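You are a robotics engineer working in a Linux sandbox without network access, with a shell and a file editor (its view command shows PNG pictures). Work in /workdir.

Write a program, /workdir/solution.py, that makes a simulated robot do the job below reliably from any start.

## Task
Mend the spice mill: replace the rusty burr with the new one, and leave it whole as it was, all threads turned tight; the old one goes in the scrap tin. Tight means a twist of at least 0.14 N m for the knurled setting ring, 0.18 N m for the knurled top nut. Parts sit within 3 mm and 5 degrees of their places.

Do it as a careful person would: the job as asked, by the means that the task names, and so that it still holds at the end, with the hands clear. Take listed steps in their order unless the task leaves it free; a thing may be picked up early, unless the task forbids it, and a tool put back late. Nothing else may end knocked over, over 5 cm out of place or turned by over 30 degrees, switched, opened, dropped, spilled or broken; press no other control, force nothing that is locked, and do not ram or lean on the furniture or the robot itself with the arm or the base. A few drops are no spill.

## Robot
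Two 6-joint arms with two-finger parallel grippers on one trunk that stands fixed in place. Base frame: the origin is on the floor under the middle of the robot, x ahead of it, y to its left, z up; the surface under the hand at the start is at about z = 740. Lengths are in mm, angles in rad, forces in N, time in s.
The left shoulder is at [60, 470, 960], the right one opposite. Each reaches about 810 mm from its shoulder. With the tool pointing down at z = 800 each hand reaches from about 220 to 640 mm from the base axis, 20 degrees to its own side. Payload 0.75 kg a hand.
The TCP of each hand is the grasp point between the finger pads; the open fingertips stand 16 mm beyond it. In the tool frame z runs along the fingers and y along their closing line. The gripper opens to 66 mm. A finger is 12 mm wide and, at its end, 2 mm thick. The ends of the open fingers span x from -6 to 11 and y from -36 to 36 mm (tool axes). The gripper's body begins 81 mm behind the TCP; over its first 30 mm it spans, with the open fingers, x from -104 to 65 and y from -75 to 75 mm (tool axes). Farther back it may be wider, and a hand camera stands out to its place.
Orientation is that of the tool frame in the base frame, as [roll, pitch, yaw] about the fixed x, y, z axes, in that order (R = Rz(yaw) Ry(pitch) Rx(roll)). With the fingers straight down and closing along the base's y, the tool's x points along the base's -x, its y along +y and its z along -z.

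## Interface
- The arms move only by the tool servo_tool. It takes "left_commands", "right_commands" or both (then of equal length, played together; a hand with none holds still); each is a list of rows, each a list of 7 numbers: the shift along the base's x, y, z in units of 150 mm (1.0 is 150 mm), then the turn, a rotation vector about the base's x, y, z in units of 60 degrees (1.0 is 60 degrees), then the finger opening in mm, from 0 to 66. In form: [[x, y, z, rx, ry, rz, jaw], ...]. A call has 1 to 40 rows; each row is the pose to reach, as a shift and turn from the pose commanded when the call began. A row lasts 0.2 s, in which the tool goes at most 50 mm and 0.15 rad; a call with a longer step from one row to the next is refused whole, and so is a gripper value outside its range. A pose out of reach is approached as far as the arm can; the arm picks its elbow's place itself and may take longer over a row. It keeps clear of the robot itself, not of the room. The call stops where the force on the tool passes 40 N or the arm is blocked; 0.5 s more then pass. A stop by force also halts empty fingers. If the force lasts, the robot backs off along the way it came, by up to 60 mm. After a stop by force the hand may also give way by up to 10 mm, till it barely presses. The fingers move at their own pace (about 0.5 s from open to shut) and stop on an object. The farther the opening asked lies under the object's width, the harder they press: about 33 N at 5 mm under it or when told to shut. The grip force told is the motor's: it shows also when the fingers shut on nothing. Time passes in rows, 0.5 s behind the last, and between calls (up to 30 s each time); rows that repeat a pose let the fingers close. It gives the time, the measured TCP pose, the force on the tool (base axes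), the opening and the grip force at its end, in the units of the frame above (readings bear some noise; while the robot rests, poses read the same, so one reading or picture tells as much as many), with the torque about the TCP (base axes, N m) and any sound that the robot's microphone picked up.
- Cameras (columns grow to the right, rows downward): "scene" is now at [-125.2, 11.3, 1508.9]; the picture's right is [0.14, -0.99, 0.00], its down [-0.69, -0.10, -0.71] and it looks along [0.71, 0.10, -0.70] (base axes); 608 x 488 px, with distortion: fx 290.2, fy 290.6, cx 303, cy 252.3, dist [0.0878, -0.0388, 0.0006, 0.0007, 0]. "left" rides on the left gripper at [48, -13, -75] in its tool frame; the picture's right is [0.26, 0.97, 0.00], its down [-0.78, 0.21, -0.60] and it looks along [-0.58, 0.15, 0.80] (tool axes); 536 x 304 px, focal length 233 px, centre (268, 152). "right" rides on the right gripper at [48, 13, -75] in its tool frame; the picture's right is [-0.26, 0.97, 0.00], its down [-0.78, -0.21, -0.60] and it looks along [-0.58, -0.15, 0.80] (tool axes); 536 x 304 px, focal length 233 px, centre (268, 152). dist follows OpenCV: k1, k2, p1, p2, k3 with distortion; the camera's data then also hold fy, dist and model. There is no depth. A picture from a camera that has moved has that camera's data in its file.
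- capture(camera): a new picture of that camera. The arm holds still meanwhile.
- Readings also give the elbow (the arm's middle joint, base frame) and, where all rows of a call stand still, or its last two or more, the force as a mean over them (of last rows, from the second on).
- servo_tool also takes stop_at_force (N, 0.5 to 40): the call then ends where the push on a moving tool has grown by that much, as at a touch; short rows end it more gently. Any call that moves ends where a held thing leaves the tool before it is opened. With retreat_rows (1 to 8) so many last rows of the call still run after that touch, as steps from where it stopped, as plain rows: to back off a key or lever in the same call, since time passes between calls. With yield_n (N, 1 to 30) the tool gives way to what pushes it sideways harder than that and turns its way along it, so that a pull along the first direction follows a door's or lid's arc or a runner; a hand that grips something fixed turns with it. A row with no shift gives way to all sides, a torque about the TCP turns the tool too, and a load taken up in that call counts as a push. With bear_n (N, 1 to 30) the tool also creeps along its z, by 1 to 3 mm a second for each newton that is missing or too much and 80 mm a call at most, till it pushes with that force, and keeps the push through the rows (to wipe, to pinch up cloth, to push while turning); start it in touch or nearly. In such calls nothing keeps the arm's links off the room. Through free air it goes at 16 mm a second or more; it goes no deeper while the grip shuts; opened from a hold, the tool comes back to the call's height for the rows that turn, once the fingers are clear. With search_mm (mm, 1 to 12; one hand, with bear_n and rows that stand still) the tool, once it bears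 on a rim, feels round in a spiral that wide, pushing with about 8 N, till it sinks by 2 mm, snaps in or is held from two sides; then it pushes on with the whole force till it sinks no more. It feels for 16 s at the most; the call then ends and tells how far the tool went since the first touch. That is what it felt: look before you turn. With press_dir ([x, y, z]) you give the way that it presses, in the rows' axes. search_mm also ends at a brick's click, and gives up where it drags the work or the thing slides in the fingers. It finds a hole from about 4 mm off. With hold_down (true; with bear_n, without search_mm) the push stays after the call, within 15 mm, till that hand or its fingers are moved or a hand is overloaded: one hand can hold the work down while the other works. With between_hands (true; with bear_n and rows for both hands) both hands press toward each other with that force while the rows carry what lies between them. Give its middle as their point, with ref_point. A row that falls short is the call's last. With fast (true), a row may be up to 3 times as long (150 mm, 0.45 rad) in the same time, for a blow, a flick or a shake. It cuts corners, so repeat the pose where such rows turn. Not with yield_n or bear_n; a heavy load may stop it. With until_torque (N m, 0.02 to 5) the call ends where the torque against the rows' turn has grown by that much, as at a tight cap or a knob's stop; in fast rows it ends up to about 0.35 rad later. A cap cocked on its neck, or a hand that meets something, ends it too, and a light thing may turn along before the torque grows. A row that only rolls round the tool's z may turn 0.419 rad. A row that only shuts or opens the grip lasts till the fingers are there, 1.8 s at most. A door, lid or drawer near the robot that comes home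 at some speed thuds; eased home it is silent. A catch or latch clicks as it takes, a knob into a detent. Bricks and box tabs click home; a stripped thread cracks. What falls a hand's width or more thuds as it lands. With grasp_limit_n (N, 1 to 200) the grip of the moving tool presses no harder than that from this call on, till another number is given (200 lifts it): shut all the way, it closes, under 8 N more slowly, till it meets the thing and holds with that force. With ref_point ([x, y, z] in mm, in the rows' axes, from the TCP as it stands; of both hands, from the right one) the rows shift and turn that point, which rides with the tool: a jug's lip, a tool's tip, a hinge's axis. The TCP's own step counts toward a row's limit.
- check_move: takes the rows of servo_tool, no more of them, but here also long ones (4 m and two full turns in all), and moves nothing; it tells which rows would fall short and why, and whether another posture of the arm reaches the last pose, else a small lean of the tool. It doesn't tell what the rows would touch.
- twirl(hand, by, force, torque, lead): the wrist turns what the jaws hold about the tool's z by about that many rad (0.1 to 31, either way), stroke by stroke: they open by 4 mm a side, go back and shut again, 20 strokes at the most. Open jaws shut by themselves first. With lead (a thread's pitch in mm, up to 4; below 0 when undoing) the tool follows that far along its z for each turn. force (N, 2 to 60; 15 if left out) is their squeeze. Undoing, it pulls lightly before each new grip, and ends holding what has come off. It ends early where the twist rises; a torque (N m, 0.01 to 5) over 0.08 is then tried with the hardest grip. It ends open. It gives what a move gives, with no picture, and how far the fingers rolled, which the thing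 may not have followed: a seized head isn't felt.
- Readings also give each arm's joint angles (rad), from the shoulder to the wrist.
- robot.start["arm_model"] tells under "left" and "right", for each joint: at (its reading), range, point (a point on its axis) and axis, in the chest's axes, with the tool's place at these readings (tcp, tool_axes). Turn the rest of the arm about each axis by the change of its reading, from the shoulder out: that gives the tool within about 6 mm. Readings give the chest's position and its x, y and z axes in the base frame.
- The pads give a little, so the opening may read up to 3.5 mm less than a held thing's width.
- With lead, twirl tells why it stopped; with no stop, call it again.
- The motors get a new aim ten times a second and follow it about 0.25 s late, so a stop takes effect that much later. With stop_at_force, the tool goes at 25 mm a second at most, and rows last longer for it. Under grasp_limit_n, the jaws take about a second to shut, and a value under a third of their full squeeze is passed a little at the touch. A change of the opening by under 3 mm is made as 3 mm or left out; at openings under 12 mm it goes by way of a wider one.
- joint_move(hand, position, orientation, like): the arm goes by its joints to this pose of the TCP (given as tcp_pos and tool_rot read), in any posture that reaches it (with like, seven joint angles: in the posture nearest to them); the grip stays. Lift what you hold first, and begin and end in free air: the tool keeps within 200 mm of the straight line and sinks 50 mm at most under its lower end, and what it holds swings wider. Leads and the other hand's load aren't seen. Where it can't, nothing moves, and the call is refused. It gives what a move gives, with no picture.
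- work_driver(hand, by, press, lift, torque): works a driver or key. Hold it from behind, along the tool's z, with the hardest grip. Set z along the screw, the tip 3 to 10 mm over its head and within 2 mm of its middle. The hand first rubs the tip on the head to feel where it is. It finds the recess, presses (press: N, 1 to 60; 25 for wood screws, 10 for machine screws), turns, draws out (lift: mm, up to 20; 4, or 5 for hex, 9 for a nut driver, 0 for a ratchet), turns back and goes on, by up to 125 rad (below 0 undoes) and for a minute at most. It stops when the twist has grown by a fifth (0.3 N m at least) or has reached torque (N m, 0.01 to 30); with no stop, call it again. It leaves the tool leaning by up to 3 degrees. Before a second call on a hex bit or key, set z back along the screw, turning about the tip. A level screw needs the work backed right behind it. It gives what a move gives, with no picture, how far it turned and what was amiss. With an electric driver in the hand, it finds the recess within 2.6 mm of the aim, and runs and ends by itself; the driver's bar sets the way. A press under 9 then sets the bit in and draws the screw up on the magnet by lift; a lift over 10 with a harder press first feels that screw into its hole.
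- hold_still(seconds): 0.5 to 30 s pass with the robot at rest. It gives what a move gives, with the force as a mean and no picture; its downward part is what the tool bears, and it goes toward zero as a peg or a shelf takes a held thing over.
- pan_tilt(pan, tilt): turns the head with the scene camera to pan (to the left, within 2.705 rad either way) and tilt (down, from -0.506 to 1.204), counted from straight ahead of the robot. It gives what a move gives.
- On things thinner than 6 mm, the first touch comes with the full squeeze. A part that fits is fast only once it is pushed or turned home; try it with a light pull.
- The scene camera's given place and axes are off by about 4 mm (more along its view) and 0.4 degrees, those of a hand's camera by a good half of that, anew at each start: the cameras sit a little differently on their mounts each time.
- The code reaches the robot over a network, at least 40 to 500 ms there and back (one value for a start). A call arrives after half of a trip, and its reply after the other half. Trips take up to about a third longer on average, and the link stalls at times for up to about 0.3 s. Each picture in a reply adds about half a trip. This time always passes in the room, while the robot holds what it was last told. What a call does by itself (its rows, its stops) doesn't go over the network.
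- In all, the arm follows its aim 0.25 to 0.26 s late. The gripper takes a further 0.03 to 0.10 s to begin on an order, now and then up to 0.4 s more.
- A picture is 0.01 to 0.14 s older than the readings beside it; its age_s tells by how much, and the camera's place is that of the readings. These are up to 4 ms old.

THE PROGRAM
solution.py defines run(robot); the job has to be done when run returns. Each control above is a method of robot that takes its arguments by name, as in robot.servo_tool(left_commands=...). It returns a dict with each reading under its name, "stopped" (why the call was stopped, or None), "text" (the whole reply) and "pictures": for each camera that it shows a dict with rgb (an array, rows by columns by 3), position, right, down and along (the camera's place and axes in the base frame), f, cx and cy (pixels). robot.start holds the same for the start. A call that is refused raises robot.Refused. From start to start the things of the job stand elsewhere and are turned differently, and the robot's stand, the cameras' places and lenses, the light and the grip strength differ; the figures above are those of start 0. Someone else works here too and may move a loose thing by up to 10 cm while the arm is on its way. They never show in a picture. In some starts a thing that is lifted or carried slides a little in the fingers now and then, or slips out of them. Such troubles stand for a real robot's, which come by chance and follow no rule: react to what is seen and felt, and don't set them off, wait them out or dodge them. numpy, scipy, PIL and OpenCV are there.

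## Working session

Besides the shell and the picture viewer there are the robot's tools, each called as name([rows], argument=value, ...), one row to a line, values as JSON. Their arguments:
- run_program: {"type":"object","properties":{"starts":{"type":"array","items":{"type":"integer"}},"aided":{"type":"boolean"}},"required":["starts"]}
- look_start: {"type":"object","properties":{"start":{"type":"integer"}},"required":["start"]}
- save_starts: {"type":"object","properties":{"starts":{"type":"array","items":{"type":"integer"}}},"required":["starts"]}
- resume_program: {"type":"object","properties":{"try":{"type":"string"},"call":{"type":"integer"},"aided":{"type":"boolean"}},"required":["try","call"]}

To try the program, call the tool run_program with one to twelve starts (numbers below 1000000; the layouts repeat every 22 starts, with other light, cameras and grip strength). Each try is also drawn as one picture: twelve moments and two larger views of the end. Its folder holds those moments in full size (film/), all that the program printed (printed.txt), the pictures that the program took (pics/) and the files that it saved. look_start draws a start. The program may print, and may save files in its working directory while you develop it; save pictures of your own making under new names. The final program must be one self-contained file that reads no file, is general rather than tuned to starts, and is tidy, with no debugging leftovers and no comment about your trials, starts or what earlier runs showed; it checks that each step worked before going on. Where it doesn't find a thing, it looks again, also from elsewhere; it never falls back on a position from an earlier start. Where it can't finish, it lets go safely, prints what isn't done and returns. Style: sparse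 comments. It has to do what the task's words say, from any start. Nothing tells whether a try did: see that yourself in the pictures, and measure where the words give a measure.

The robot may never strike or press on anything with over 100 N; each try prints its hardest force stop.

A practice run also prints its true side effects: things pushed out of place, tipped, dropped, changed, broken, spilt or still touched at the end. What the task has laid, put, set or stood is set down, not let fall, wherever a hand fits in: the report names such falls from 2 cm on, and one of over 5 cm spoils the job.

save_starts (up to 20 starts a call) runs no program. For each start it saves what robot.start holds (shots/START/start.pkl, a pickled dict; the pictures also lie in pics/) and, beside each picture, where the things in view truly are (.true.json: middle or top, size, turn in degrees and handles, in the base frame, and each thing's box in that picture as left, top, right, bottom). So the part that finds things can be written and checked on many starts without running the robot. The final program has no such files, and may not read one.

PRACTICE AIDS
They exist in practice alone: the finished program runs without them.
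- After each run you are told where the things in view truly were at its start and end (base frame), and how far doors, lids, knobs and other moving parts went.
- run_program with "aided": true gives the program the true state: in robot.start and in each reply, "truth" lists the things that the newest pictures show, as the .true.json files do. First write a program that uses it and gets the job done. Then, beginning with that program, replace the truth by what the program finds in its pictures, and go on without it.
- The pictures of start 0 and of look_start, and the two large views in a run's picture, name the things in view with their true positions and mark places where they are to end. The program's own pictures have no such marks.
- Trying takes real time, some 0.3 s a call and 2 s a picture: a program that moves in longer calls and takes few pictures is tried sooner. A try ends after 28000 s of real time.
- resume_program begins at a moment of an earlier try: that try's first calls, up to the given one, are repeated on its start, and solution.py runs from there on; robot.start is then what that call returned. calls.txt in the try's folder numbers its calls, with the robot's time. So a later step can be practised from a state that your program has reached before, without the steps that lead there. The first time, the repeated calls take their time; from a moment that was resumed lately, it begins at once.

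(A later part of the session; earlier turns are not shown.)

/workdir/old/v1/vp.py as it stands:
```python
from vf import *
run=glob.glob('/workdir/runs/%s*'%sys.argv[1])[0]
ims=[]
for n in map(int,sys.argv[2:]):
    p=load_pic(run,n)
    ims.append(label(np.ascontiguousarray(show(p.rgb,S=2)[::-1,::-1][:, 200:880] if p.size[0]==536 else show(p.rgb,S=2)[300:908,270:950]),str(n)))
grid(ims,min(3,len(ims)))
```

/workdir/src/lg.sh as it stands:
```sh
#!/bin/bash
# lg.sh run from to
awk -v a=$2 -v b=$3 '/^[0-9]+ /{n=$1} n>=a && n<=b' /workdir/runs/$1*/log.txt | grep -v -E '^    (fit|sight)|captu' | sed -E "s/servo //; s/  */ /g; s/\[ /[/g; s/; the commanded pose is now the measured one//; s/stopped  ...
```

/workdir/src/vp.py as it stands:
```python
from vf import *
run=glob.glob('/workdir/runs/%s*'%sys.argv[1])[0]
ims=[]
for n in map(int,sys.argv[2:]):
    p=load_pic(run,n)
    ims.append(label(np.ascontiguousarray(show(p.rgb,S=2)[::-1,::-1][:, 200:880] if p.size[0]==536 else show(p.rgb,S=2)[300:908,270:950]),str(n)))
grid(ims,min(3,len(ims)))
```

View /workdir/tmp/m.png

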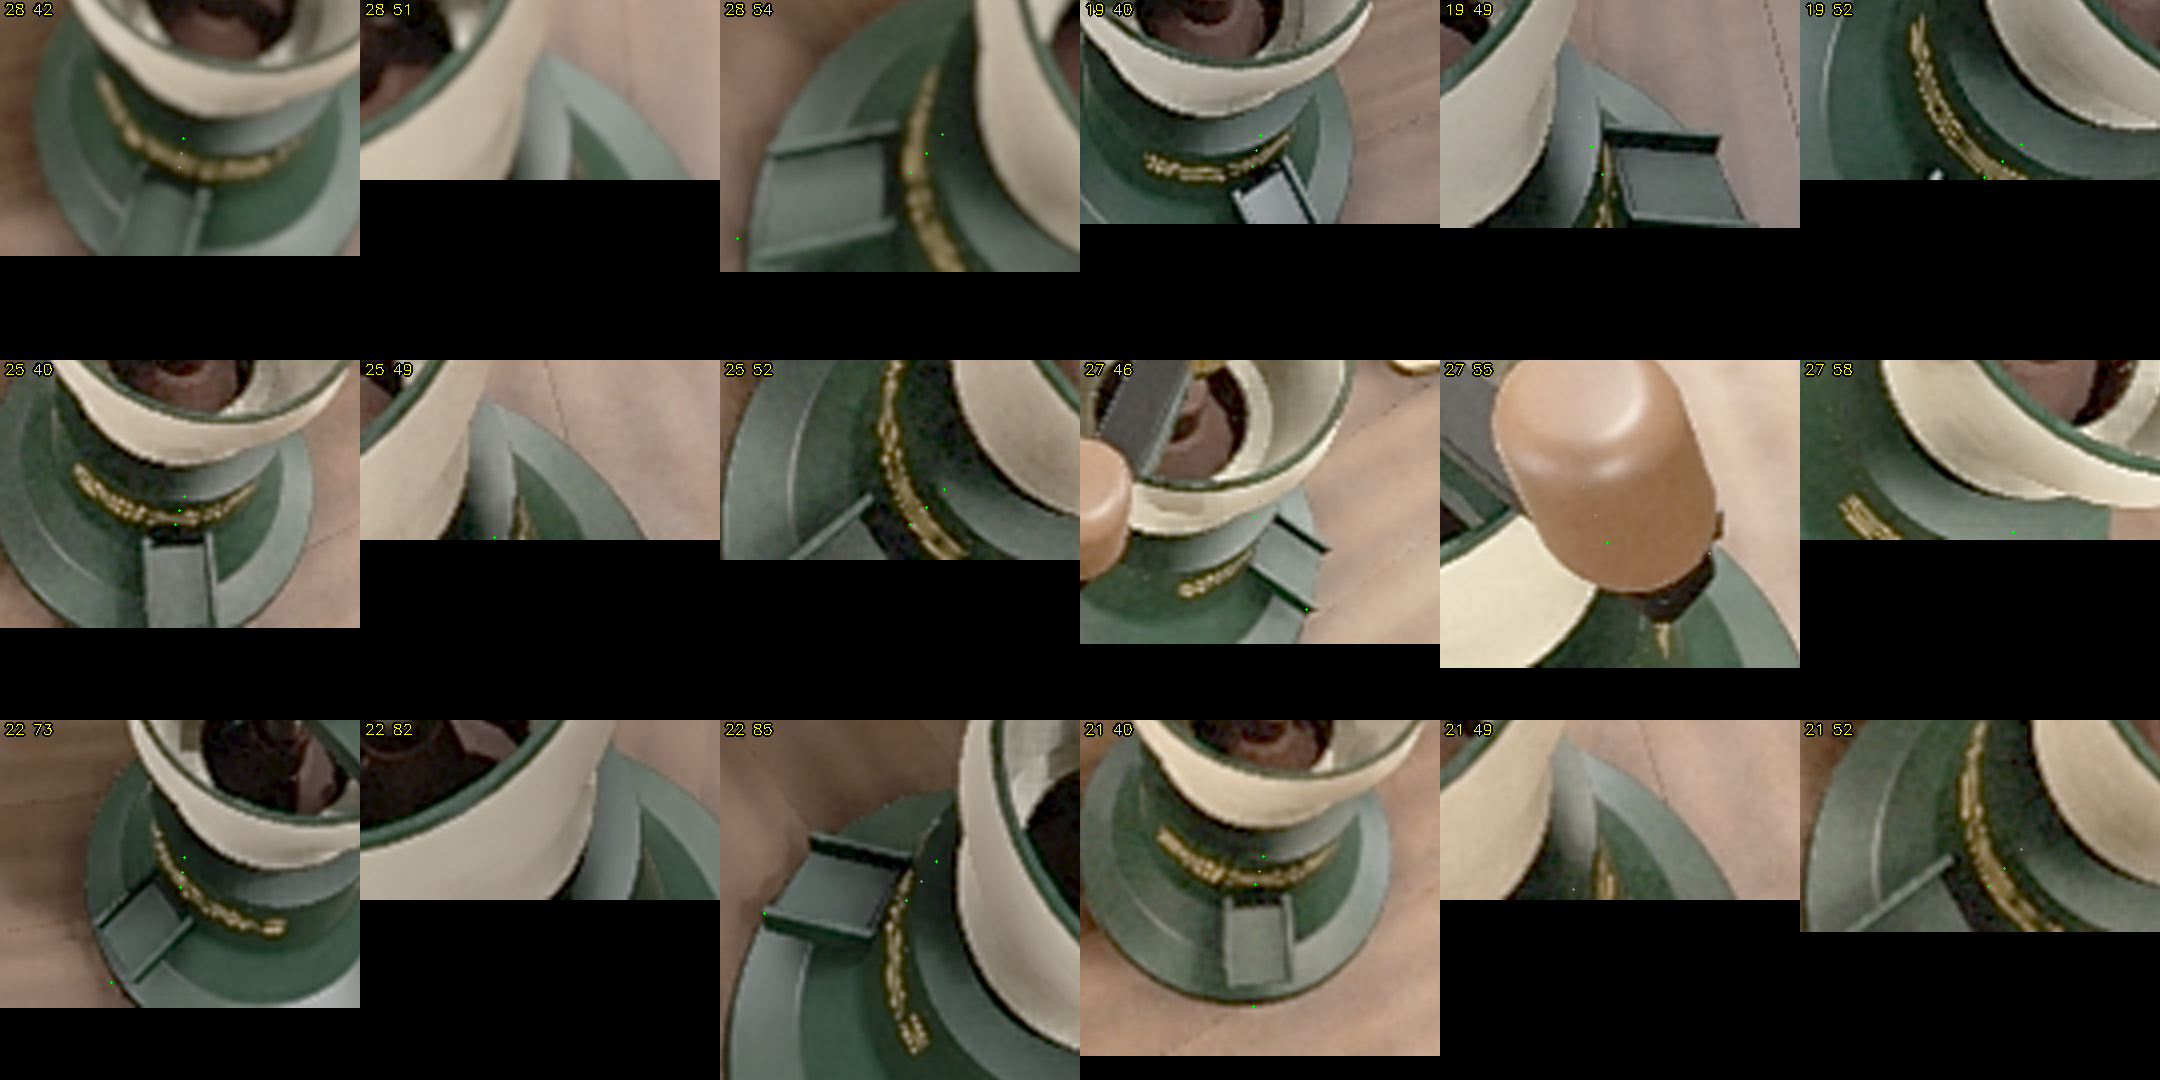

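```bash
cd /workdir/runs; ls 027_start28/pics | head -8; ls 027_start28/pics | grep -c true; sed -n 1,3p 027_start28/calls.txt; grep -E "^#" 027_start38/out.txt | sed -n '12,60p' | sed -E 's/ tilt 0.0//g; s/ 740.0//g' | cut -c1-170
```

```text
000_left.json
000_left.png
000_right.json
000_right.png
000_scene.json
000_scene.png
004_scene.json
004_scene.png
0
1 4.3 s servo_tool
2 8.5 s servo_tool
3 9.0 s capture
#63 136s spot rusty burr [300.0 130.0] yaw -54.8
#70 150s touch left error -0.9 F [-0.9 -0.4 10.7] lag 15.2
#70 150s    mount [ 2.12  0.49 -0.35] was [ 2.14  0.97 -1.04]
#71 153s == step 3 take_off top nut wall 247
#76 160s located mill [402.7 13.1] yaw -50.9 TRUE#76 [404.0, 11.0] foot yaw -51.0 tilt 0
#133 286s loose True
#136 289s spot top nut [440.0 220.0] yaw -81.7
#139 298s grip top nut shift [-1.03 -0.06  0.7 ] turn [-0.04  1.25 -0.  ] now [440.2 217.5 758.8] yaw 123.9 tilt 1.1 TRUE#139 [441.0, 217.0] foot 759.0 yaw 110.0 tilt 1
#144 306s located top nut [439.9 218.1] yaw 123.9 TRUE#144 [440.0, 217.0] foot yaw 109.0 tilt 0
#144 306s == step 4 take_off crank wall 502
#150 317s located mill [402.4 12.6] yaw -50.8 TRUE#150 [404.0, 10.0] foot yaw -51.0 tilt 0
#159 332s spot crank [364.3 264.4] yaw -31.1
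#162 339s grip crank shift [-1.14  0.03 -1.37] turn [0.1  0.91 0.04] now [365.2 263.4 760.1] yaw -30.3 tilt 2.0 TRUE#162 [330.0, 284.0] foot 747.0 yaw -32.0 tilt 8
#167 346s located crank [365.4 264.3] yaw -32.0 TRUE#167 [332.0, 284.0] foot yaw -33.0 tilt 0
#167 346s == step 5 take_off setting ring wall 551
#173 357s located mill [402.6 12.8] yaw -50.7 TRUE#173 [404.0, 10.0] foot yaw -51.0 tilt 0
#204 424s loose True
#207 427s spot setting ring [510.0 165.0] yaw -82.3
#211 438s grip setting ring shift [-0.87  0.2   1.47] turn [ 0.27 -0.33  0.  ] now [510.0 163.1 756.5] yaw 122.9 tilt 0.8 TRUE#211 [510.0, 163.0] foot 757.0 yaw -41.0 til
#217 446s located setting ring [511.0 163.2] yaw 122.9 TRUE#217 [511.0, 162.0] foot yaw -41.0 tilt 0
#217 446s == step 6 take_off hopper wall 696
#223 458s located mill [402.8 12.1] yaw -50.7 TRUE#223 [404.0, 10.0] foot yaw -51.0 tilt 0
#232 475s PRINT Trying to take off the hopper: the fingers did not get round the hopper.
#235 480s == step 6 take_off hopper wall 755
#240 487s located mill [403.1 12.2] yaw -50.4 TRUE#240 [404.0, 10.0] foot yaw -51.0 tilt 0
#249 505s PRINT Trying to take off the hopper: the fingers did not get round the hopper.
#252 509s == step 6 take_off hopper wall 808
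#257 517s located mill [403.2 12.4] yaw -49.8 TRUE#257 [404.0, 10.0] foot yaw -51.0 tilt 0
#266 535s PRINT Trying to take off the hopper: the fingers did not get round the hopper.
#269 539s == step 6 take_off hopper wall 861
#274 547s located mill [402.6 11.9] yaw -50.4 TRUE#274 [404.0, 10.0] foot yaw -51.0 tilt 0
#283 565s PRINT Trying to take off the hopper: the fingers did not get round the hopper.
#286 569s == step 6 take_off hopper wall 916
#292 578s located mill [403.1 12.2] yaw -49.6 TRUE#292 [404.0, 10.0] foot yaw -51.0 tilt 0
#301 596s PRINT Trying to take off the hopper: the fingers did not get round the hopper.
#308 608s PRINT Not done: take off the hopper; take off the rusty burr; put the rusty burr in the scrap tin; fetch the new burr; fit the new burr; fit the hopper; fit the
#308 608s end, wall 978
```

```bash
cd /workdir/src; python vp.py 027_start38 173 223 240; ./lg.sh 027_start38 173 233 170
```

```text
 * #173 357s located mill [402.6 12.8 740.0] yaw -50.7 TRUE#173 [404.0, 10.0] foot 740.0 yaw -51.0 tilt 0
174 360.0 l 5 p [404.7 29. 974.1] j6 -2.67 F [-0.2 0.2 -1. ] Tz 0.02 o 66.0
175 362.1 l 3 p [399.7 12.2 956.2] j6 -2.67 F [-2.8 4.5 -0.8] Tz 0.02 o 54.1
176 363.8 l 4 p [400.3 11.4 901.5] j6 -2.69 F [0.2 -0.4 -0.1] Tz 0.06 o 54.1
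177 365.1 l 2 p [400.8 13.2 895.2] j6 -2.69 F [3.7 -4.9 0.2] Tz -0.01 o 54.1
178 366.6 l 3 p [401.1 11.3 897. ] j6 -2.69 F [3.4 -5.1 -0.4] Tz -0.02 o 54.1
179 368.1 l 3 p [400.9 11.9 896.9] j6 -2.69 F [1.7 -1.6 1.2] Tz 0.01 o 54.1
180 369.6 l 3 p [402. 12.4 896.9] j6 -2.69 F [0.4 -1.3 1. ] Tz 0.0 o 54.1
181 371.6 l 2 p [402.3 13.5 896.8] j6 -2.69 F [-2.9 4.7 -0.3] Tz -0.05 o 34.8
 shut miss [-0.61 -0.23 0.23]
182 375.5 l 15 p [402.7 13.7 897.9] j6 2.68 F [-3.2 5.8 -0.4] Tz -0.03 o 34.8
183 377.1 l 2 p [402.3 13.2 898.4] j6 2.68 F [-3.4 2.8 -1.3] Tz 0.02 o 53.8
184 381.0 l 15 p [400.1 12.3 892.5] j6 -2.69 F [1.1 -1.2 -0.7] Tz 0.03 o 53.8
185 382.5 l 3 p [399.8 12.6 895.2] j6 -2.69 F [0.2 -0.5 -1.1] Tz -0.04 o 53.8
186 384.0 l 3 p [400.6 11.2 898.7] j6 -2.69 F [2. -3.6 0.1] Tz 0.03 o 53.8
187 385.5 l 3 p [401.4 12.3 896.7] j6 -2.69 F [2.5 -2.8 0. ] Tz 0.05 o 53.8
188 387.0 l 2 p [402.2 13.4 896.3] j6 -2.69 F [-3. 3.6 0. ] Tz -0.03 o 34.1
 shut miss [-0.43 -0.13 2.02]
189 390.9 l 15 p [402.8 13.7 897.7] j6 2.69 F [-0.5 1.3 5.1] Tz -0.05 o 34.1
190 392.6 l 2 p [402.3 13.2 897.5] j6 2.69 F [-3.3 2.8 -1.3] Tz 0.02 o 54.1
191 396.5 l 15 p [401.5 12.6 891.6] j6 -2.69 F [2.1 -3. -0.1] Tz 0.06 o 54.1
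192 398.0 l 3 p [401. 12.1 897.4] j6 -2.70 F [1.9 -3.4 -0.6] Tz -0.03 o 54.1
193 399.6 l 3 p [400.5 12.8 901.7] j6 -2.70 F [-1.5 1.7 -1. ] Tz 0.01 o 54.1
194 401.1 l 3 p [402.1 12.6 895.8] j6 -2.70 F [-1.8 3.6 0.5] Tz 0.03 o 54.1
195 402.6 l 3 p [401.6 13.1 899.7] j6 -2.70 F [3.8 -4.8 -0.3] Tz 0.03 o 54.1
196 404.1 l 2 p [401.8 13.6 899.4] j6 -2.70 F [-2.9 2.5 0.2] Tz 0.03 o 34.8
 shut miss [-0.01 -0.36 0.14]
197 408.1 l 15 p [403. 13.3 900.8] j6 2.69 F [0.2 1.2 1.9] Tz -0.01 o 34.3
198 409.6 l 2 p [402.3 13. 901.6] j6 2.69 F [-3.1 3.6 -1.1] Tz -0.04 o 53.3
199 413.6 l 15 p [401.4 12.3 894.9] j6 -2.69 F [-1.7 1.9 -0.6] Tz 0.01 o 53.3
200 415.1 l 3 p [402.6 14.3 896.4] j6 -2.69 F [0.1 -0.7 -0.7] Tz 0.03 o 53.3
201 416.7 l 3 p [402.7 12.9 901.4] j6 -2.69 F [-0.8 1.1 -1.2] Tz -0.03 o 53.3
202 418.7 l 2 p [404.4 12.3 900.9] j6 -2.69 F [2.6 -2.9 5.4] Tz 0.04 o 34.8
 shut miss [-2.68 0.93 -0.08]
203 422.6 l 15 p [403. 11.2 903.9] j6 2.69 F [-0.7 0.5 -0.5] Tz -0.06 o 34.6
204 424.2 l 3 p [403.3 10.6 910.2] j6 2.69 F [-4. 6. -2.2] Tz 0.03 o 34.6
 * #204 424s loose True
205 425.9 l 4 p [404.6 11.3 937.8] j6 2.70 F [-2.5 2.7 -1. ] Tz -0.02 o 34.6
206 427.2 l 2 p [404.4 11.1 955.5] j6 2.72 F [4.7 -5.3 -1.1] Tz -0.02 o 34.6
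 * #207 427s spot setting ring [510.0 165.0 740.0] yaw -82.3
208 429.1 l 2 p [403.6 11.1 955.8] j6 2.73 F [4.4 -5.3 0.3] Tz -0.04 o 34.6
209 435.1 l 25 p [507.5 164.2 954.7] j6 0.03 F [-3.4 2.1 -2. ] Tz 0.01 o 34.6
210 437.8 l 9 p [507.7 164.4 777. ] j6 0.02 F [-0.3 -0.7 0.3] Tz 0.02 o 34.6
 * #211 438s grip setting ring shift [-0.87 0.2 1.47] turn [0.27 -0.33 0. ] now [510.0 163.1 756.5] yaw 122.9 tilt 0.8 TRUE#211 [510.0, 163.0] foot 757.0 yaw -41.0 tilt 1
212 440.4 l 5 p [508.3 164.3 758.7] j6 0.02 F [-0.2 0.3 10.8] Tz 0.01 o 34.6
213 441.7 l 2 p [508.6 164. 758.7] j6 0.02 F [-1. -0.7 7.1] Tz 0.06 o 34.6
214 443.2 l 2 p [510.3 163.7 761.2] j6 0.02 F [-2.6 2.4 0.9] Tz -0.01 o 53.6
215 444.8 l 3 p [510.3 163.1 800.1] j6 0.03 F [-0.2 0.4 -0.7] Tz -0.05 o 53.6
216 446.5 l 3 p [504. 167.5 795.2] j6 0.04 F [2.8 -3.3 -0.8] Tz -0.04 o 65.5
 * #217 446s located setting ring [511.0 163.2 740.0] yaw 122.9 TRUE#217 [511.0, 162.0] foot 740.0 yaw -41.0 tilt 0
 * #217 446s == step 6 take_off hopper wall 696
== step 6
218 449.6 l 7 p [503.4 167.1 953.1] j6 0.05 F [-3.1 1.2 -0.8] Tz -0.05 o 65.5
219 453.1 l 13 p [385. 13.3 970.6] j6 1.14 F [-0.3 0.2 -0.3] Tz -0.04 o 65.5
221 456.2 l 6 p [384.7 11.9 962.5] j6 -1.10 F [1.8 -3.6 -0.1] Tz 0.04 o 65.5
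222 457.5 l 2 p [407.4 30.6 976.5] j6 -1.11 F [3.5 -3.9 1. ] Tz 0.02 o 65.5
 * #223 458s located mill [402.8 12.1 740.0] yaw -50.7 TRUE#223 [404.0, 10.0] foot 740.0 yaw -51.0 tilt 0
224 462.3 l 12 p [405.7 8.8 944.2] j6 0.07 F [2.2 -3.1 0.1] Tz -0.03 o 41.6
225 464.1 l 4 p [404.8 10.6 892.4] j6 0.05 F [-4. 6.2 18. ] Tz -0.14 o 41.3
226 466.0 l 5 p [404.9 10.5 892.4] j6 0.05 F [-5.8 7.1 22.4] Tz -0.12 o 41.3
227 467.5 l 3 p [404.9 10.5 892.4] j6 0.05 F [-9.1 13.2 21. ] Tz -0.14 o 41.3
228 469.1 l 3 p [405.1 10.5 892.3] j6 0.05 F [-11.4 15.9 22.1] Tz -0.15 o 41.3
229 470.6 l 3 p [405.2 10.3 892.3] j6 0.05 F [-11. 14.5 21.3] Tz -0.06 o 41.3
230 472.1 l 3 p [405.4 10.1 892.3] j6 0.05 F [-12.1 16.2 23. ] Tz -0.05 o 41.3
231 473.7 l 3 p [405.1 10.4 892.4] j6 0.05 F [-6.3 8.9 21.6] Tz 0.06 o 41.3
232 475.1 l 3 p [405.9 8.8 892.4] j6 0.06 F [-12. 16.3 24. ] Tz 0.21 o 41.6
 * #232 475s PRINT Trying to take off the hopper: the fingers did not get round the hopper.
Traceback (most recent call last):
 File "solution.py", line 1257, in attempt
 step(*arguments)
 ~~~~^^^^^^^^^^^^
 File "solution.py", line 1398, in f
 return step(*a)
 File "solution.py", line 1085, in take_off
 self.grasp(arm, part, place, self.roll_for(arm, part, place))
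 ~~~~~~~~~~^^^^^^^^^^^^^^^^^^^^^^^^^^^^^^^^^^^^^^^^^^^^^^^^^^^
 File "solution.py", line 998, in grasp
 self.shut_on(arm, part, place, goal)
 ~~~~~~~~~~~~^^^^^^^^^^^^^^^^^^^^^^^^
 File "solution.py", line 1327, in outer
 r = inner(self, *a, **k)
 File "solution.py", line 982, in shut_on
 raise Trouble(f'the fingers did not get round the {part.name}')
<run_path>.Trouble: the fingers did not get round the hopper
233 476.7 l 2 p [404.6 6.8 892.7] j6 0.06 F [1.4 -4.5 4.4] Tz 0.05 o 60.6
```

View /workdir/tmp/m.png

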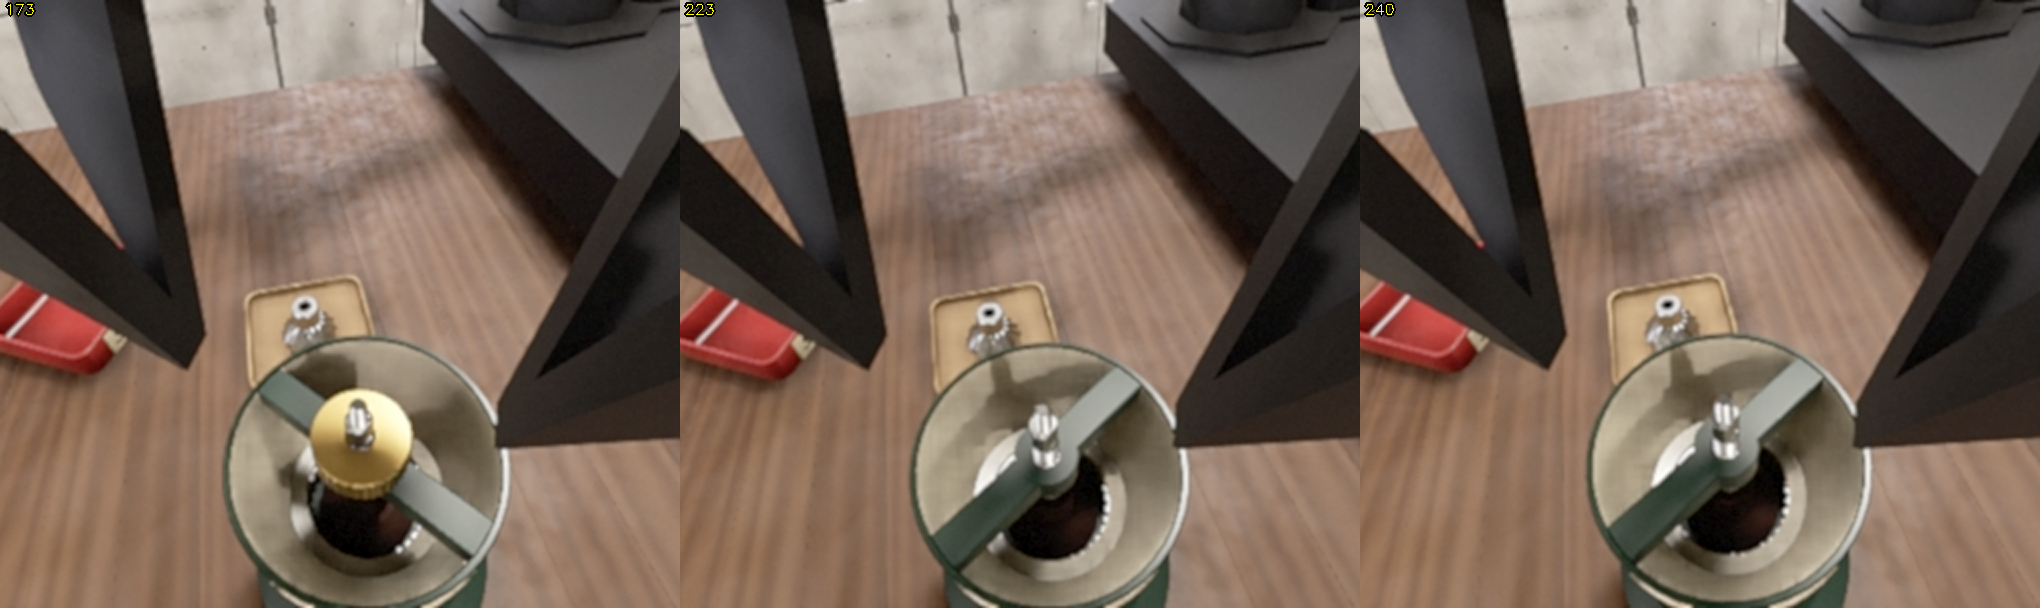

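```bash
cd /workdir/src; ./lg.sh 027_start25 476 568 150 | grep -v "shut miss"
```

```text
476 814.8 l 2 p [404.6 348.6 950.2] j6 -0.02 F [0.5 0.6 0.7] Tz -0.01 o 66.0
478 817.1 l 6 p [486.5 320.4 802.9] j6 -0.02 F [-1.5 0.8 0.2] Tz 0.03 o 66.0
 * #479 817s located top nut [502.8 313.8 740.0] yaw 69.2 TRUE#479 [502.0, 307.0] foot 740.0 yaw 75.0 tilt 0
480 819.5 l 4 p [503.8 313.8 799.7] j6 -0.05 F [-1.2 0.5 0.6] Tz 0.01 o 43.9
481 820.8 l 3 p [503.8 313.3 764.5] j6 -0.02 F [0.8 0. 1.2] Tz -0.03 o 43.9
482 821.9 l 2 p [504.1 313.4 758.4] j6 -0.02 F [0.5 -1.3 1.5] Tz -0.05 o 43.9
483 823.7 l 2 p [503.5 313.4 758.5] j6 -0.02 F [-1.7 0.3 0.2] Tz -0.01 o 24.7
484 826.0 l 8 p [502.3 313.3 960.8] j6 -0.04 F [0.3 -0.4 -1.4] Tz 0.04 o 24.7
485 831.8 l 25 p [459.2 110.2 960.9] j6 2.67 F [-2.9 3.4 -1.9] Tz -0.03 o 24.7
 * #486 832s grip top nut shift [-0.49 0.12 0.83] turn [0.08 -0.32 -0. ] now [459.0 109.9 941.6] yaw -158.9 tilt 0.8 TRUE#486 [455.0, 104.0] foot 943.
 * #486 832s held sight mill like 0.74 [460.1 108.7 740.1] yaw -108.8
487 833.8 l 3 p [460.1 109.4 937.8] j6 2.68 F [1.1 -0.2 1.1] Tz -0.02 o 24.7
488 835.6 l 5 p [460.6 109. 925.9] j6 2.68 F [1.8 -1.9 1. ] Tz -0.03 o 24.7
489 836.9 l 3 p [460.6 109. 923.9] j6 2.68 F [-1.1 -0.2 5.6] Tz -0.01 o 24.7
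490 838.1 l 3 p [460.6 109. 923.9] j6 2.68 F [0.5 0. 7.2] Tz -0.07 o 24.7
 * #490 838s slid down top nut height error -2.8 F [0.5 0. 7.2]
491 842.5 l 18 p [460.3 108.1 922.5] j6 -2.69 F [-0.1 0.6 5.5] Tz 0.06 o 24.5
492 843.9 l 3 p [458.7 108.6 923.3] j6 -2.69 F [-0.6 0.2 -16.4] Tz -0.02 o 24.5
493 844.8 l 1 p [458.9 108.6 923.3] j6 -2.69 F [3.1 -1.8 -7.5] Tz -0.04 o 24.5
 * #493 845s loose False
494 846.0 l 2 p [458.5 109.2 923.9] j6 -2.69 F [-0.8 1.3 -0.4] Tz -0.01 o 43.4
495 849.7 l 15 p [459.6 108.1 925.3] j6 2.69 F [1.1 -1.2 0.8] Tz -0.03 o 43.4
496 851.1 l 3 p [458.9 109.6 926.5] j6 2.69 F [-1.5 2.8 -0.6] Tz 0.03 o 43.4
497 852.4 l 3 p [459.5 109.8 924.8] j6 2.69 F [-2. 2.8 -0.6] Tz -0.02 o 43.4
498 854.0 l 2 p [459.7 110.9 924.7] j6 2.69 F [-1.2 0.5 -0.1] Tz -0.04 o 25.0
499 859.5 l 18 UT p [457.4 108.4 924.2] j6 -2.68 F [0.6 -0.7 -0.7] Tz 0.07 o 24.7
500 860.8 l 2 p [456.9 108.9 924.3] j6 -2.68 F [-0.2 0.6 -0.6] Tz -0.04 o 43.7
501 864.6 l 15 p [456.8 108.1 924.5] j6 2.69 F [0.9 -1.1 0.7] Tz -0.03 o 43.7
502 865.9 l 3 p [458.4 110.2 926.1] j6 2.69 F [-2.1 3.1 -1.5] Tz 0.01 o 43.7
503 867.1 l 3 p [459.4 109.7 922.9] j6 2.69 F [-2.6 3.1 -0.6] Tz -0.03 o 43.7
504 868.9 l 2 p [459.7 109.8 922.9] j6 2.69 F [1.4 -0.5 -0.5] Tz 0.01 o 25.0
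505 875.7 l 18 UT p [455.3 106.5 922.3] j6 -2.69 F [-0.6 -0.8 2. ] Tz 0.04 o 25.0
506 877.0 l 2 p [454.4 107.2 922.7] j6 -2.69 F [-1.7 1.9 -1.2] Tz -0.01 o 43.9
507 880.9 l 15 p [455. 105.8 923. ] j6 2.69 F [2.2 -1.5 0.3] Tz -0.02 o 43.9
508 882.2 l 3 p [458.6 110. 923.7] j6 2.69 F [-1.7 0.9 -1.2] Tz 0.04 o 43.9
509 883.5 l 3 p [459.8 107.6 924.9] j6 2.69 F [1.3 -2.4 0.4] Tz 0.0 o 43.9
510 884.8 l 3 p [459.6 108.8 922.2] j6 2.69 F [2.6 -2.2 0.3] Tz -0.01 o 43.9
511 886.6 l 2 p [456.8 107.9 922.1] j6 2.70 F [-1.5 1.6 0.3] Tz 0.01 o 24.5
512 890.9 l 18 UT p [453.8 105.8 921.7] j6 -2.69 F [-2.1 0.1 -0.9] Tz 0.07 o 24.5
513 892.2 l 2 p [453.4 106.2 921.7] j6 -2.69 F [0. 0.8 -0.6] Tz -0.03 o 43.4
514 895.9 l 15 p [452.7 106. 922.1] j6 2.69 F [-0.1 -0.1 -0.2] Tz -0.01 o 43.4
515 897.2 l 3 p [458.7 108.9 922.3] j6 2.69 F [0. -0.2 -0.3] Tz 0.03 o 43.4
516 898.5 l 3 p [460. 109.9 922.4] j6 2.69 F [1.4 -0.7 0.3] Tz 0.0 o 43.4
517 900.3 l 2 p [455.1 107.1 922.6] j6 2.69 F [-2.6 1.3 -0.3] Tz -0.04 o 24.5
518 906.4 l 18 UT p [454.1 105.7 921.8] j6 -2.69 F [-2.5 1.6 -0.5] Tz 0.05 o 24.5
519 907.7 l 2 p [453.6 106. 921.9] j6 -2.70 F [0.5 -0.3 0. ] Tz 0.0 o 43.4
520 911.7 l 15 p [453.3 106.5 921.8] j6 2.69 F [-0.8 0.8 -1.3] Tz -0.04 o 43.4
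521 913.0 l 3 p [459.6 108.8 921.8] j6 2.69 F [1.9 -1.1 0.4] Tz 0.03 o 43.4
522 914.8 l 2 p [455.3 106.4 921.9] j6 2.69 F [-1.6 -1.1 0. ] Tz -0.03 o 24.7
523 919.9 l 18 UT p [454.7 105.6 921.3] j6 -2.69 F [-0.9 -0.7 0.9] Tz 0.05 o 24.5
524 921.4 l 2 p [454.4 105.9 921.3] j6 -2.69 F [-0.2 0.6 -1. ] Tz -0.01 o 43.4
525 925.1 l 15 p [453.9 105.8 921.3] j6 2.69 F [-0.9 -0.6 0. ] Tz -0.03 o 43.4
526 926.4 l 3 p [459. 108.7 921.4] j6 2.69 F [0.8 -1.4 0.1] Tz 0.03 o 43.4
527 928.2 l 2 p [455.3 106.5 921.6] j6 2.70 F [-2.8 0.6 0.3] Tz 0.01 o 24.7
528 933.7 l 18 UT p [454.6 105.7 920.9] j6 -2.69 F [-1.7 -0.9 0.2] Tz 0.02 o 24.7
529 935.0 l 2 p [453.9 106.3 921. ] j6 -2.69 F [-1.2 2.1 -1.4] Tz -0.01 o 43.7
530 938.8 l 15 p [453.9 106.5 921.9] j6 2.69 F [-0.4 -0.4 -0.9] Tz -0.01 o 43.7
531 940.1 l 3 p [459.1 108.5 921. ] j6 2.68 F [-1.6 0.6 0.2] Tz 0.07 o 43.7
532 941.4 l 3 p [458.7 108.6 919.7] j6 2.68 F [-3.2 1.7 0.4] Tz 0.04 o 43.7
533 942.8 l 2 p [455.2 106.9 919.9] j6 2.68 F [-2.8 0.7 -1.1] Tz -0.06 o 25.0
534 944.2 l 18 UT p [456.3 106.9 919.9] j6 2.10 F [0.5 0. 2.2] Tz -0.26 o 25.0 STOP3: the torque grew by the amount asked
535 945.1 anchor p [456.2 106.9 919.9] j6 2.10 F [-0.3 -0.2 0.4] Tz -0.07 o 25.0
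536 946.0 l 1 p [456.4 107. 920. ] j6 2.00 F [0.4 -0.3 -0.1] Tz 0.21 o 25.0
537 946.9 l 1 p [456.9 108.1 920. ] j6 1.89 F [1.5 -0.9 -0.2] Tz 0.18 o 24.7
538 947.8 l 1 p [457.7 108.2 919.9] j6 1.78 F [1.4 -0.6 0.1] Tz 0.24 o 24.5
539 948.6 l 1 p [458. 108.1 919.9] j6 1.68 F [1.8 -1.4 0.2] Tz 0.34 o 24.5
540 949.6 l 1 p [458.2 108.2 920.1] j6 1.57 F [1.3 -1.4 -0.7] Tz 0.4 o 24.5
 * #540 950s tighten top nut True (np.float64(0.05000000000000001),)
 * #540 950s screwed top nut left 0.1
541 950.9 l 2 p [457.4 108.9 920.2] j6 1.56 F [-2.1 1.6 -0.8] Tz -0.01 o 43.4
542 952.1 l 3 p [456.9 109.3 960. ] j6 1.54 F [-0.9 0.6 -1.1] Tz 0.01 o 43.4
543 954.5 l 8 p [457.6 108. 963.1] j6 -1.13 F [1.4 -1.5 -1. ] Tz -0.01 o 43.4
544 956.0 l 3 p [460.2 127.5 973.3] j6 -1.15 F [4.2 -2.7 0.6] Tz 0.03 o 66.0
546 958.5 l 6 p [461.4 129.2 973.8] j6 1.09 F [2.4 -2. -0.1] Tz -0.01 o 66.0
547 959.6 l 2 p [435.8 103.8 974.1] j6 1.11 F [2.6 -3.2 0.6] Tz 0.0 o 66.0
 * #548 960s located mill [456.9 107.1 740.0] yaw -110.5 TRUE#548 [450.0, 100.0] foot 740.0 yaw -115.0 tilt 0
 * #548 960s measure top nut like 0.64 [-0.1 -0.1 161.5] yaw 0.0 TRUE#548 [451.0, 100.0] foot 901.0 yaw -177.0 tilt 0
 * #548 960s == step 15 straighten wall 1474
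== step 15
549 962.2 l 6 p [435.3 104. 974.6] j6 -1.13 F [1. -0.9 -0.5] Tz 0.01 o 66.0
550 963.3 l 2 p [457. 126.2 973.5] j6 -1.14 F [-2.5 2.4 -0.7] Tz 0.01 o 66.0
552 965.8 l 6 p [459.1 123.7 973.4] j6 1.10 F [0. 0. 0.8] Tz -0.04 o 66.0
553 966.9 l 2 p [435.8 104. 974.6] j6 1.12 F [3.1 -3.1 1.4] Tz 0.04 o 66.0
 * #554 967s located mill [456.7 107.4 740.0] yaw -110.5 TRUE#554 [450.0, 100.0] foot 740.0 yaw -115.0 tilt 0
 * #554 967s measure crank like 0.80 [0.0 0.0 150.0] yaw -9.2 TRUE#554 [472.0, 134.0] foot 890.0 yaw -122.0 tilt 0
555 969.9 l 7 p [434.9 105.2 975.1] j6 -1.33 F [2.2 -2. -0.1] Tz 0.01 o 66.0
556 972.3 l 5 p [482.5 181.7 959.5] j6 -1.34 F [-2.5 1.7 -0.9] Tz 0.01 o 52.1
557 973.7 l 3 p [483.1 181.1 926. ] j6 -1.32 F [0.8 -1.2 1.9] Tz -0.04 o 52.6
558 975.0 l 3 p [482.8 181.1 925.4] j6 -1.32 F [0.3 1.1 1.1] Tz -0.01 o 52.6
559 976.3 l 3 p [483. 180.9 925.6] j6 -1.32 F [-0.7 2.5 0.3] Tz 0.02 o 52.3
560 977.6 l 3 p [483.1 180.8 925.1] j6 -1.32 F [-0.5 2.1 -0.4] Tz 0.0 o 52.3
561 979.4 l 2 p [484.5 183.3 925.2] j6 -1.32 F [1.3 -0.8 0.4] Tz 0.03 o 20.9
562 980.7 l 2 p [483.7 183.2 925.4] j6 -1.32 F [0. 0.5 -1.1] Tz -0.02 o 51.8
563 982.0 l 3 p [482.6 182.8 959.9] j6 -1.33 F [-0.4 1. -1.2] Tz 0.03 o 51.8
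564 983.9 l 5 p [455.9 124.3 977.9] j6 -1.14 F [0.9 -0.9 -1.2] Tz -0.02 o 66.0
566 986.3 l 6 p [456.8 124.2 978.9] j6 1.10 F [0.4 -0.7 -0.6] Tz -0.05 o 66.0
567 987.5 l 2 p [437.9 105.5 973.9] j6 1.11 F [0.7 -1. 0.5] Tz -0.04 o 66.0
 * #568 988s located mill [456.9 107.6 740.0] yaw -110.5 TRUE#568 [450.0, 100.0] foot 740.0 yaw -115.0 tilt 0
 * #568 988s measure crank like 0.62 [0.1 -0.1 149.9] yaw 1.3 TRUE#568 [465.0, 137.0] foot 890.0 yaw -111.0 tilt 0
```

```bash
cd /workdir/runs; sed -E 's/ tilt 0.0//g; s/ 740.0//g' 027_start20/out.txt | cut -c1-170 | head -40; echo; sed -E 's/ tilt 0.0//g; s/ 740.0//g' 027_start22/out.txt | cut -c1-170 | sed -n '5,22p'
```

```text
#0 0s == step 0 overview wall 0
#3 6s scene mill [465.7 73.1] yaw -119.3 TRUE#3 [460.0, 74.0] foot yaw -118.0 tilt 0
#4 6s scene tray [661.3 -191.8] yaw 27.4 TRUE#4 [435.0, -139.0] foot yaw -92.0 tilt 0
#5 6s scene scrap tin [658.7 -184.2] yaw -65.5 TRUE#5 [658.0, -183.0] foot 0 yaw -64.0 tilt None
#5 6s == step 1 find_spare wall 43
#12 31s NOT sighted tray like 0.25
#14 35s NOT sighted tray like 0.02
#19 45s NOT sighted tray like 0.34
#21 48s hand search tray [782.9 -42.5] yaw 76.8 TRUE#21 [435.0, -139.0] foot yaw -92.0 tilt 0
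#24 55s PRINT Trying to find the new burr: the right arm does not reach [794. -30. 774.].
#27 60s == step 1 find_spare wall 97
#30 64s PRINT Trying to find the new burr: the right arm does not reach [791. -35. 774.].
#33 69s == step 1 find_spare wall 106
#37 73s PRINT Trying to find the new burr: the right arm does not reach [789. -37. 774.].
#40 78s == step 1 find_spare wall 116
#43 81s PRINT Trying to find the new burr: the right arm does not reach [788. -38. 774.].
#46 86s > right hand out of reach, approached as far as the arm can: row 3 (row 3: the arm is stretched; short by 11.0 mm and 0.017 rad)
#47 88s == step 1 find_spare wall 125
#47 88s PRINT Trying to find the new burr: the robot refused a call (row 1 steps farther than a row can; nothing moved).
#53 98s PRINT Not done: find the new burr; measure the mill; take off the top nut; take off the crank; take off the setting ring; take off the hopper; take off the rusty 
#53 98s end, wall 134

#5 4s == step 1 find_spare wall 22
#19 36s NOT sighted tray like -0.02
#26 47s located tray [443.6 -6.3] yaw -25.7 TRUE#26 [437.0, -10.0] foot yaw -116.0 tilt 0
#32 54s located new burr [439.6 -8.4 744.0] yaw -25.7 TRUE#32 [437.0, -10.0] foot 744.0 yaw -116.0 tilt 0
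#35 60s PRINT Trying to find the new burr: the fingertips did not touch where they should.
#38 64s == step 1 find_spare wall 78
#51 81s NOT sighted tray like 0.25
#56 89s NOT sighted tray like 0.39
#58 92s located tray [442.1 -3.4] yaw -24.5 TRUE#58 [437.0, -10.0] foot yaw -116.0 tilt 0
#64 98s located new burr [441.3 -8.9 744.0] yaw -24.5 TRUE#64 [437.0, -10.0] foot 744.0 yaw -116.0 tilt 0
#68 105s touch right error 6.1 F [-0.8 -2.5 11.3] lag 16.1
#68 105s    mount [-1.39  0.94 11.42] was [-1.41 -2.41 15.88]
#71 111s == step 2 measure_mill wall 131
#89 148s located mill [514.4 249.1] yaw -152.0 TRUE#89 [511.0, 243.0] foot yaw -152.0 tilt 0
#90 148s spot rusty burr [345.0 125.0] yaw -50.4
#96 159s touch left error 1.2 F [-0.7  1.1  9.2] lag 9.9
#96 159s    mount [ 2.9  -0.27 -4.17] was [ 2.88 -0.91 -3.34]
#97 161s == step 3 take_off top nut wall 209
```

```bash
cd /workdir/src; python vf.py 027_start20 4 21 100; cp ../tmp/m.png ../tmp/a.png;  python vf.py 027_start22 10 64 100; cp ../tmp/m.png ../tmp/b.png; ./lg.sh 027_start22 26 36 170
```

```text
 * #26 47s located tray [443.6 -6.3 740.0] yaw -25.7 TRUE#26 [437.0, -10.0] foot 740.0 yaw -116.0 tilt 0
27 49.6 r 6 p [444.2 -23.4 836.6] j6 -1.17 F [-2. -2.7 -0.6] Tz 0.02 o 65.9
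28 50.6 r 2 p [422.8 -6.6 830. ] j6 -1.18 F [-2.6 -4.2 1.1] Tz 0.03 o 65.9
30 52.8 r 6 p [426.2 -6.5 816. ] j6 1.05 F [2.5 2.4 -2.2] Tz -0.01 o 65.9
31 53.8 r 2 p [444. -28.4 829.3] j6 1.06 F [4. 5.5 -1.3] Tz -0.01 o 65.9
 * #32 54s located new burr [439.6 -8.4 744.0] yaw -25.7 TRUE#32 [437.0, -10.0] foot 744.0 yaw -116.0 tilt 0
33 56.9 r 11 p [442. -6.1 807.6] j6 -0.12 F [-0.1 -1.4 0.9] Tz 0.03 o 65.9
34 58.1 r 3 p [442.2 -5.8 778. ] j6 -0.06 F [-2.8 -3.9 1.6] Tz -0.03 o 65.9
35 59.8 r 5 p [443.1 -4.3 772.4] j6 -0.06 F [-1.3 -3. 2.4] Tz -0.03 o 65.9
 * #35 60s PRINT Trying to find the new burr: the fingertips did not touch where they should.
Traceback (most recent call last):
 File "solution.py", line 1257, in attempt
 step(*arguments)
 ~~~~^^^^^^^^^^^^
 File "solution.py", line 1398, in f
 return step(*a)
 File "solution.py", line 936, in find_spare
 self.touch(self.right, self.places[NEW_BURR][:3, 3], OPEN)
 ~~~~~~~~~~^^^^^^^^^^^^^^^^^^^^^^^^^^^^^^^^^^^^^^^^^^^^^^^^
 File "solution.py", line 951, in touch
 raise Trouble('the fingertips did not touch where they should')
<run_path>.Trouble: the fingertips did not touch where they should
36 60.5 l 1 p [342.3 541.4 1049.6] j6 -0.00 F [-0.3 0. -0.3] Tz -0.04 o 65.9
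```

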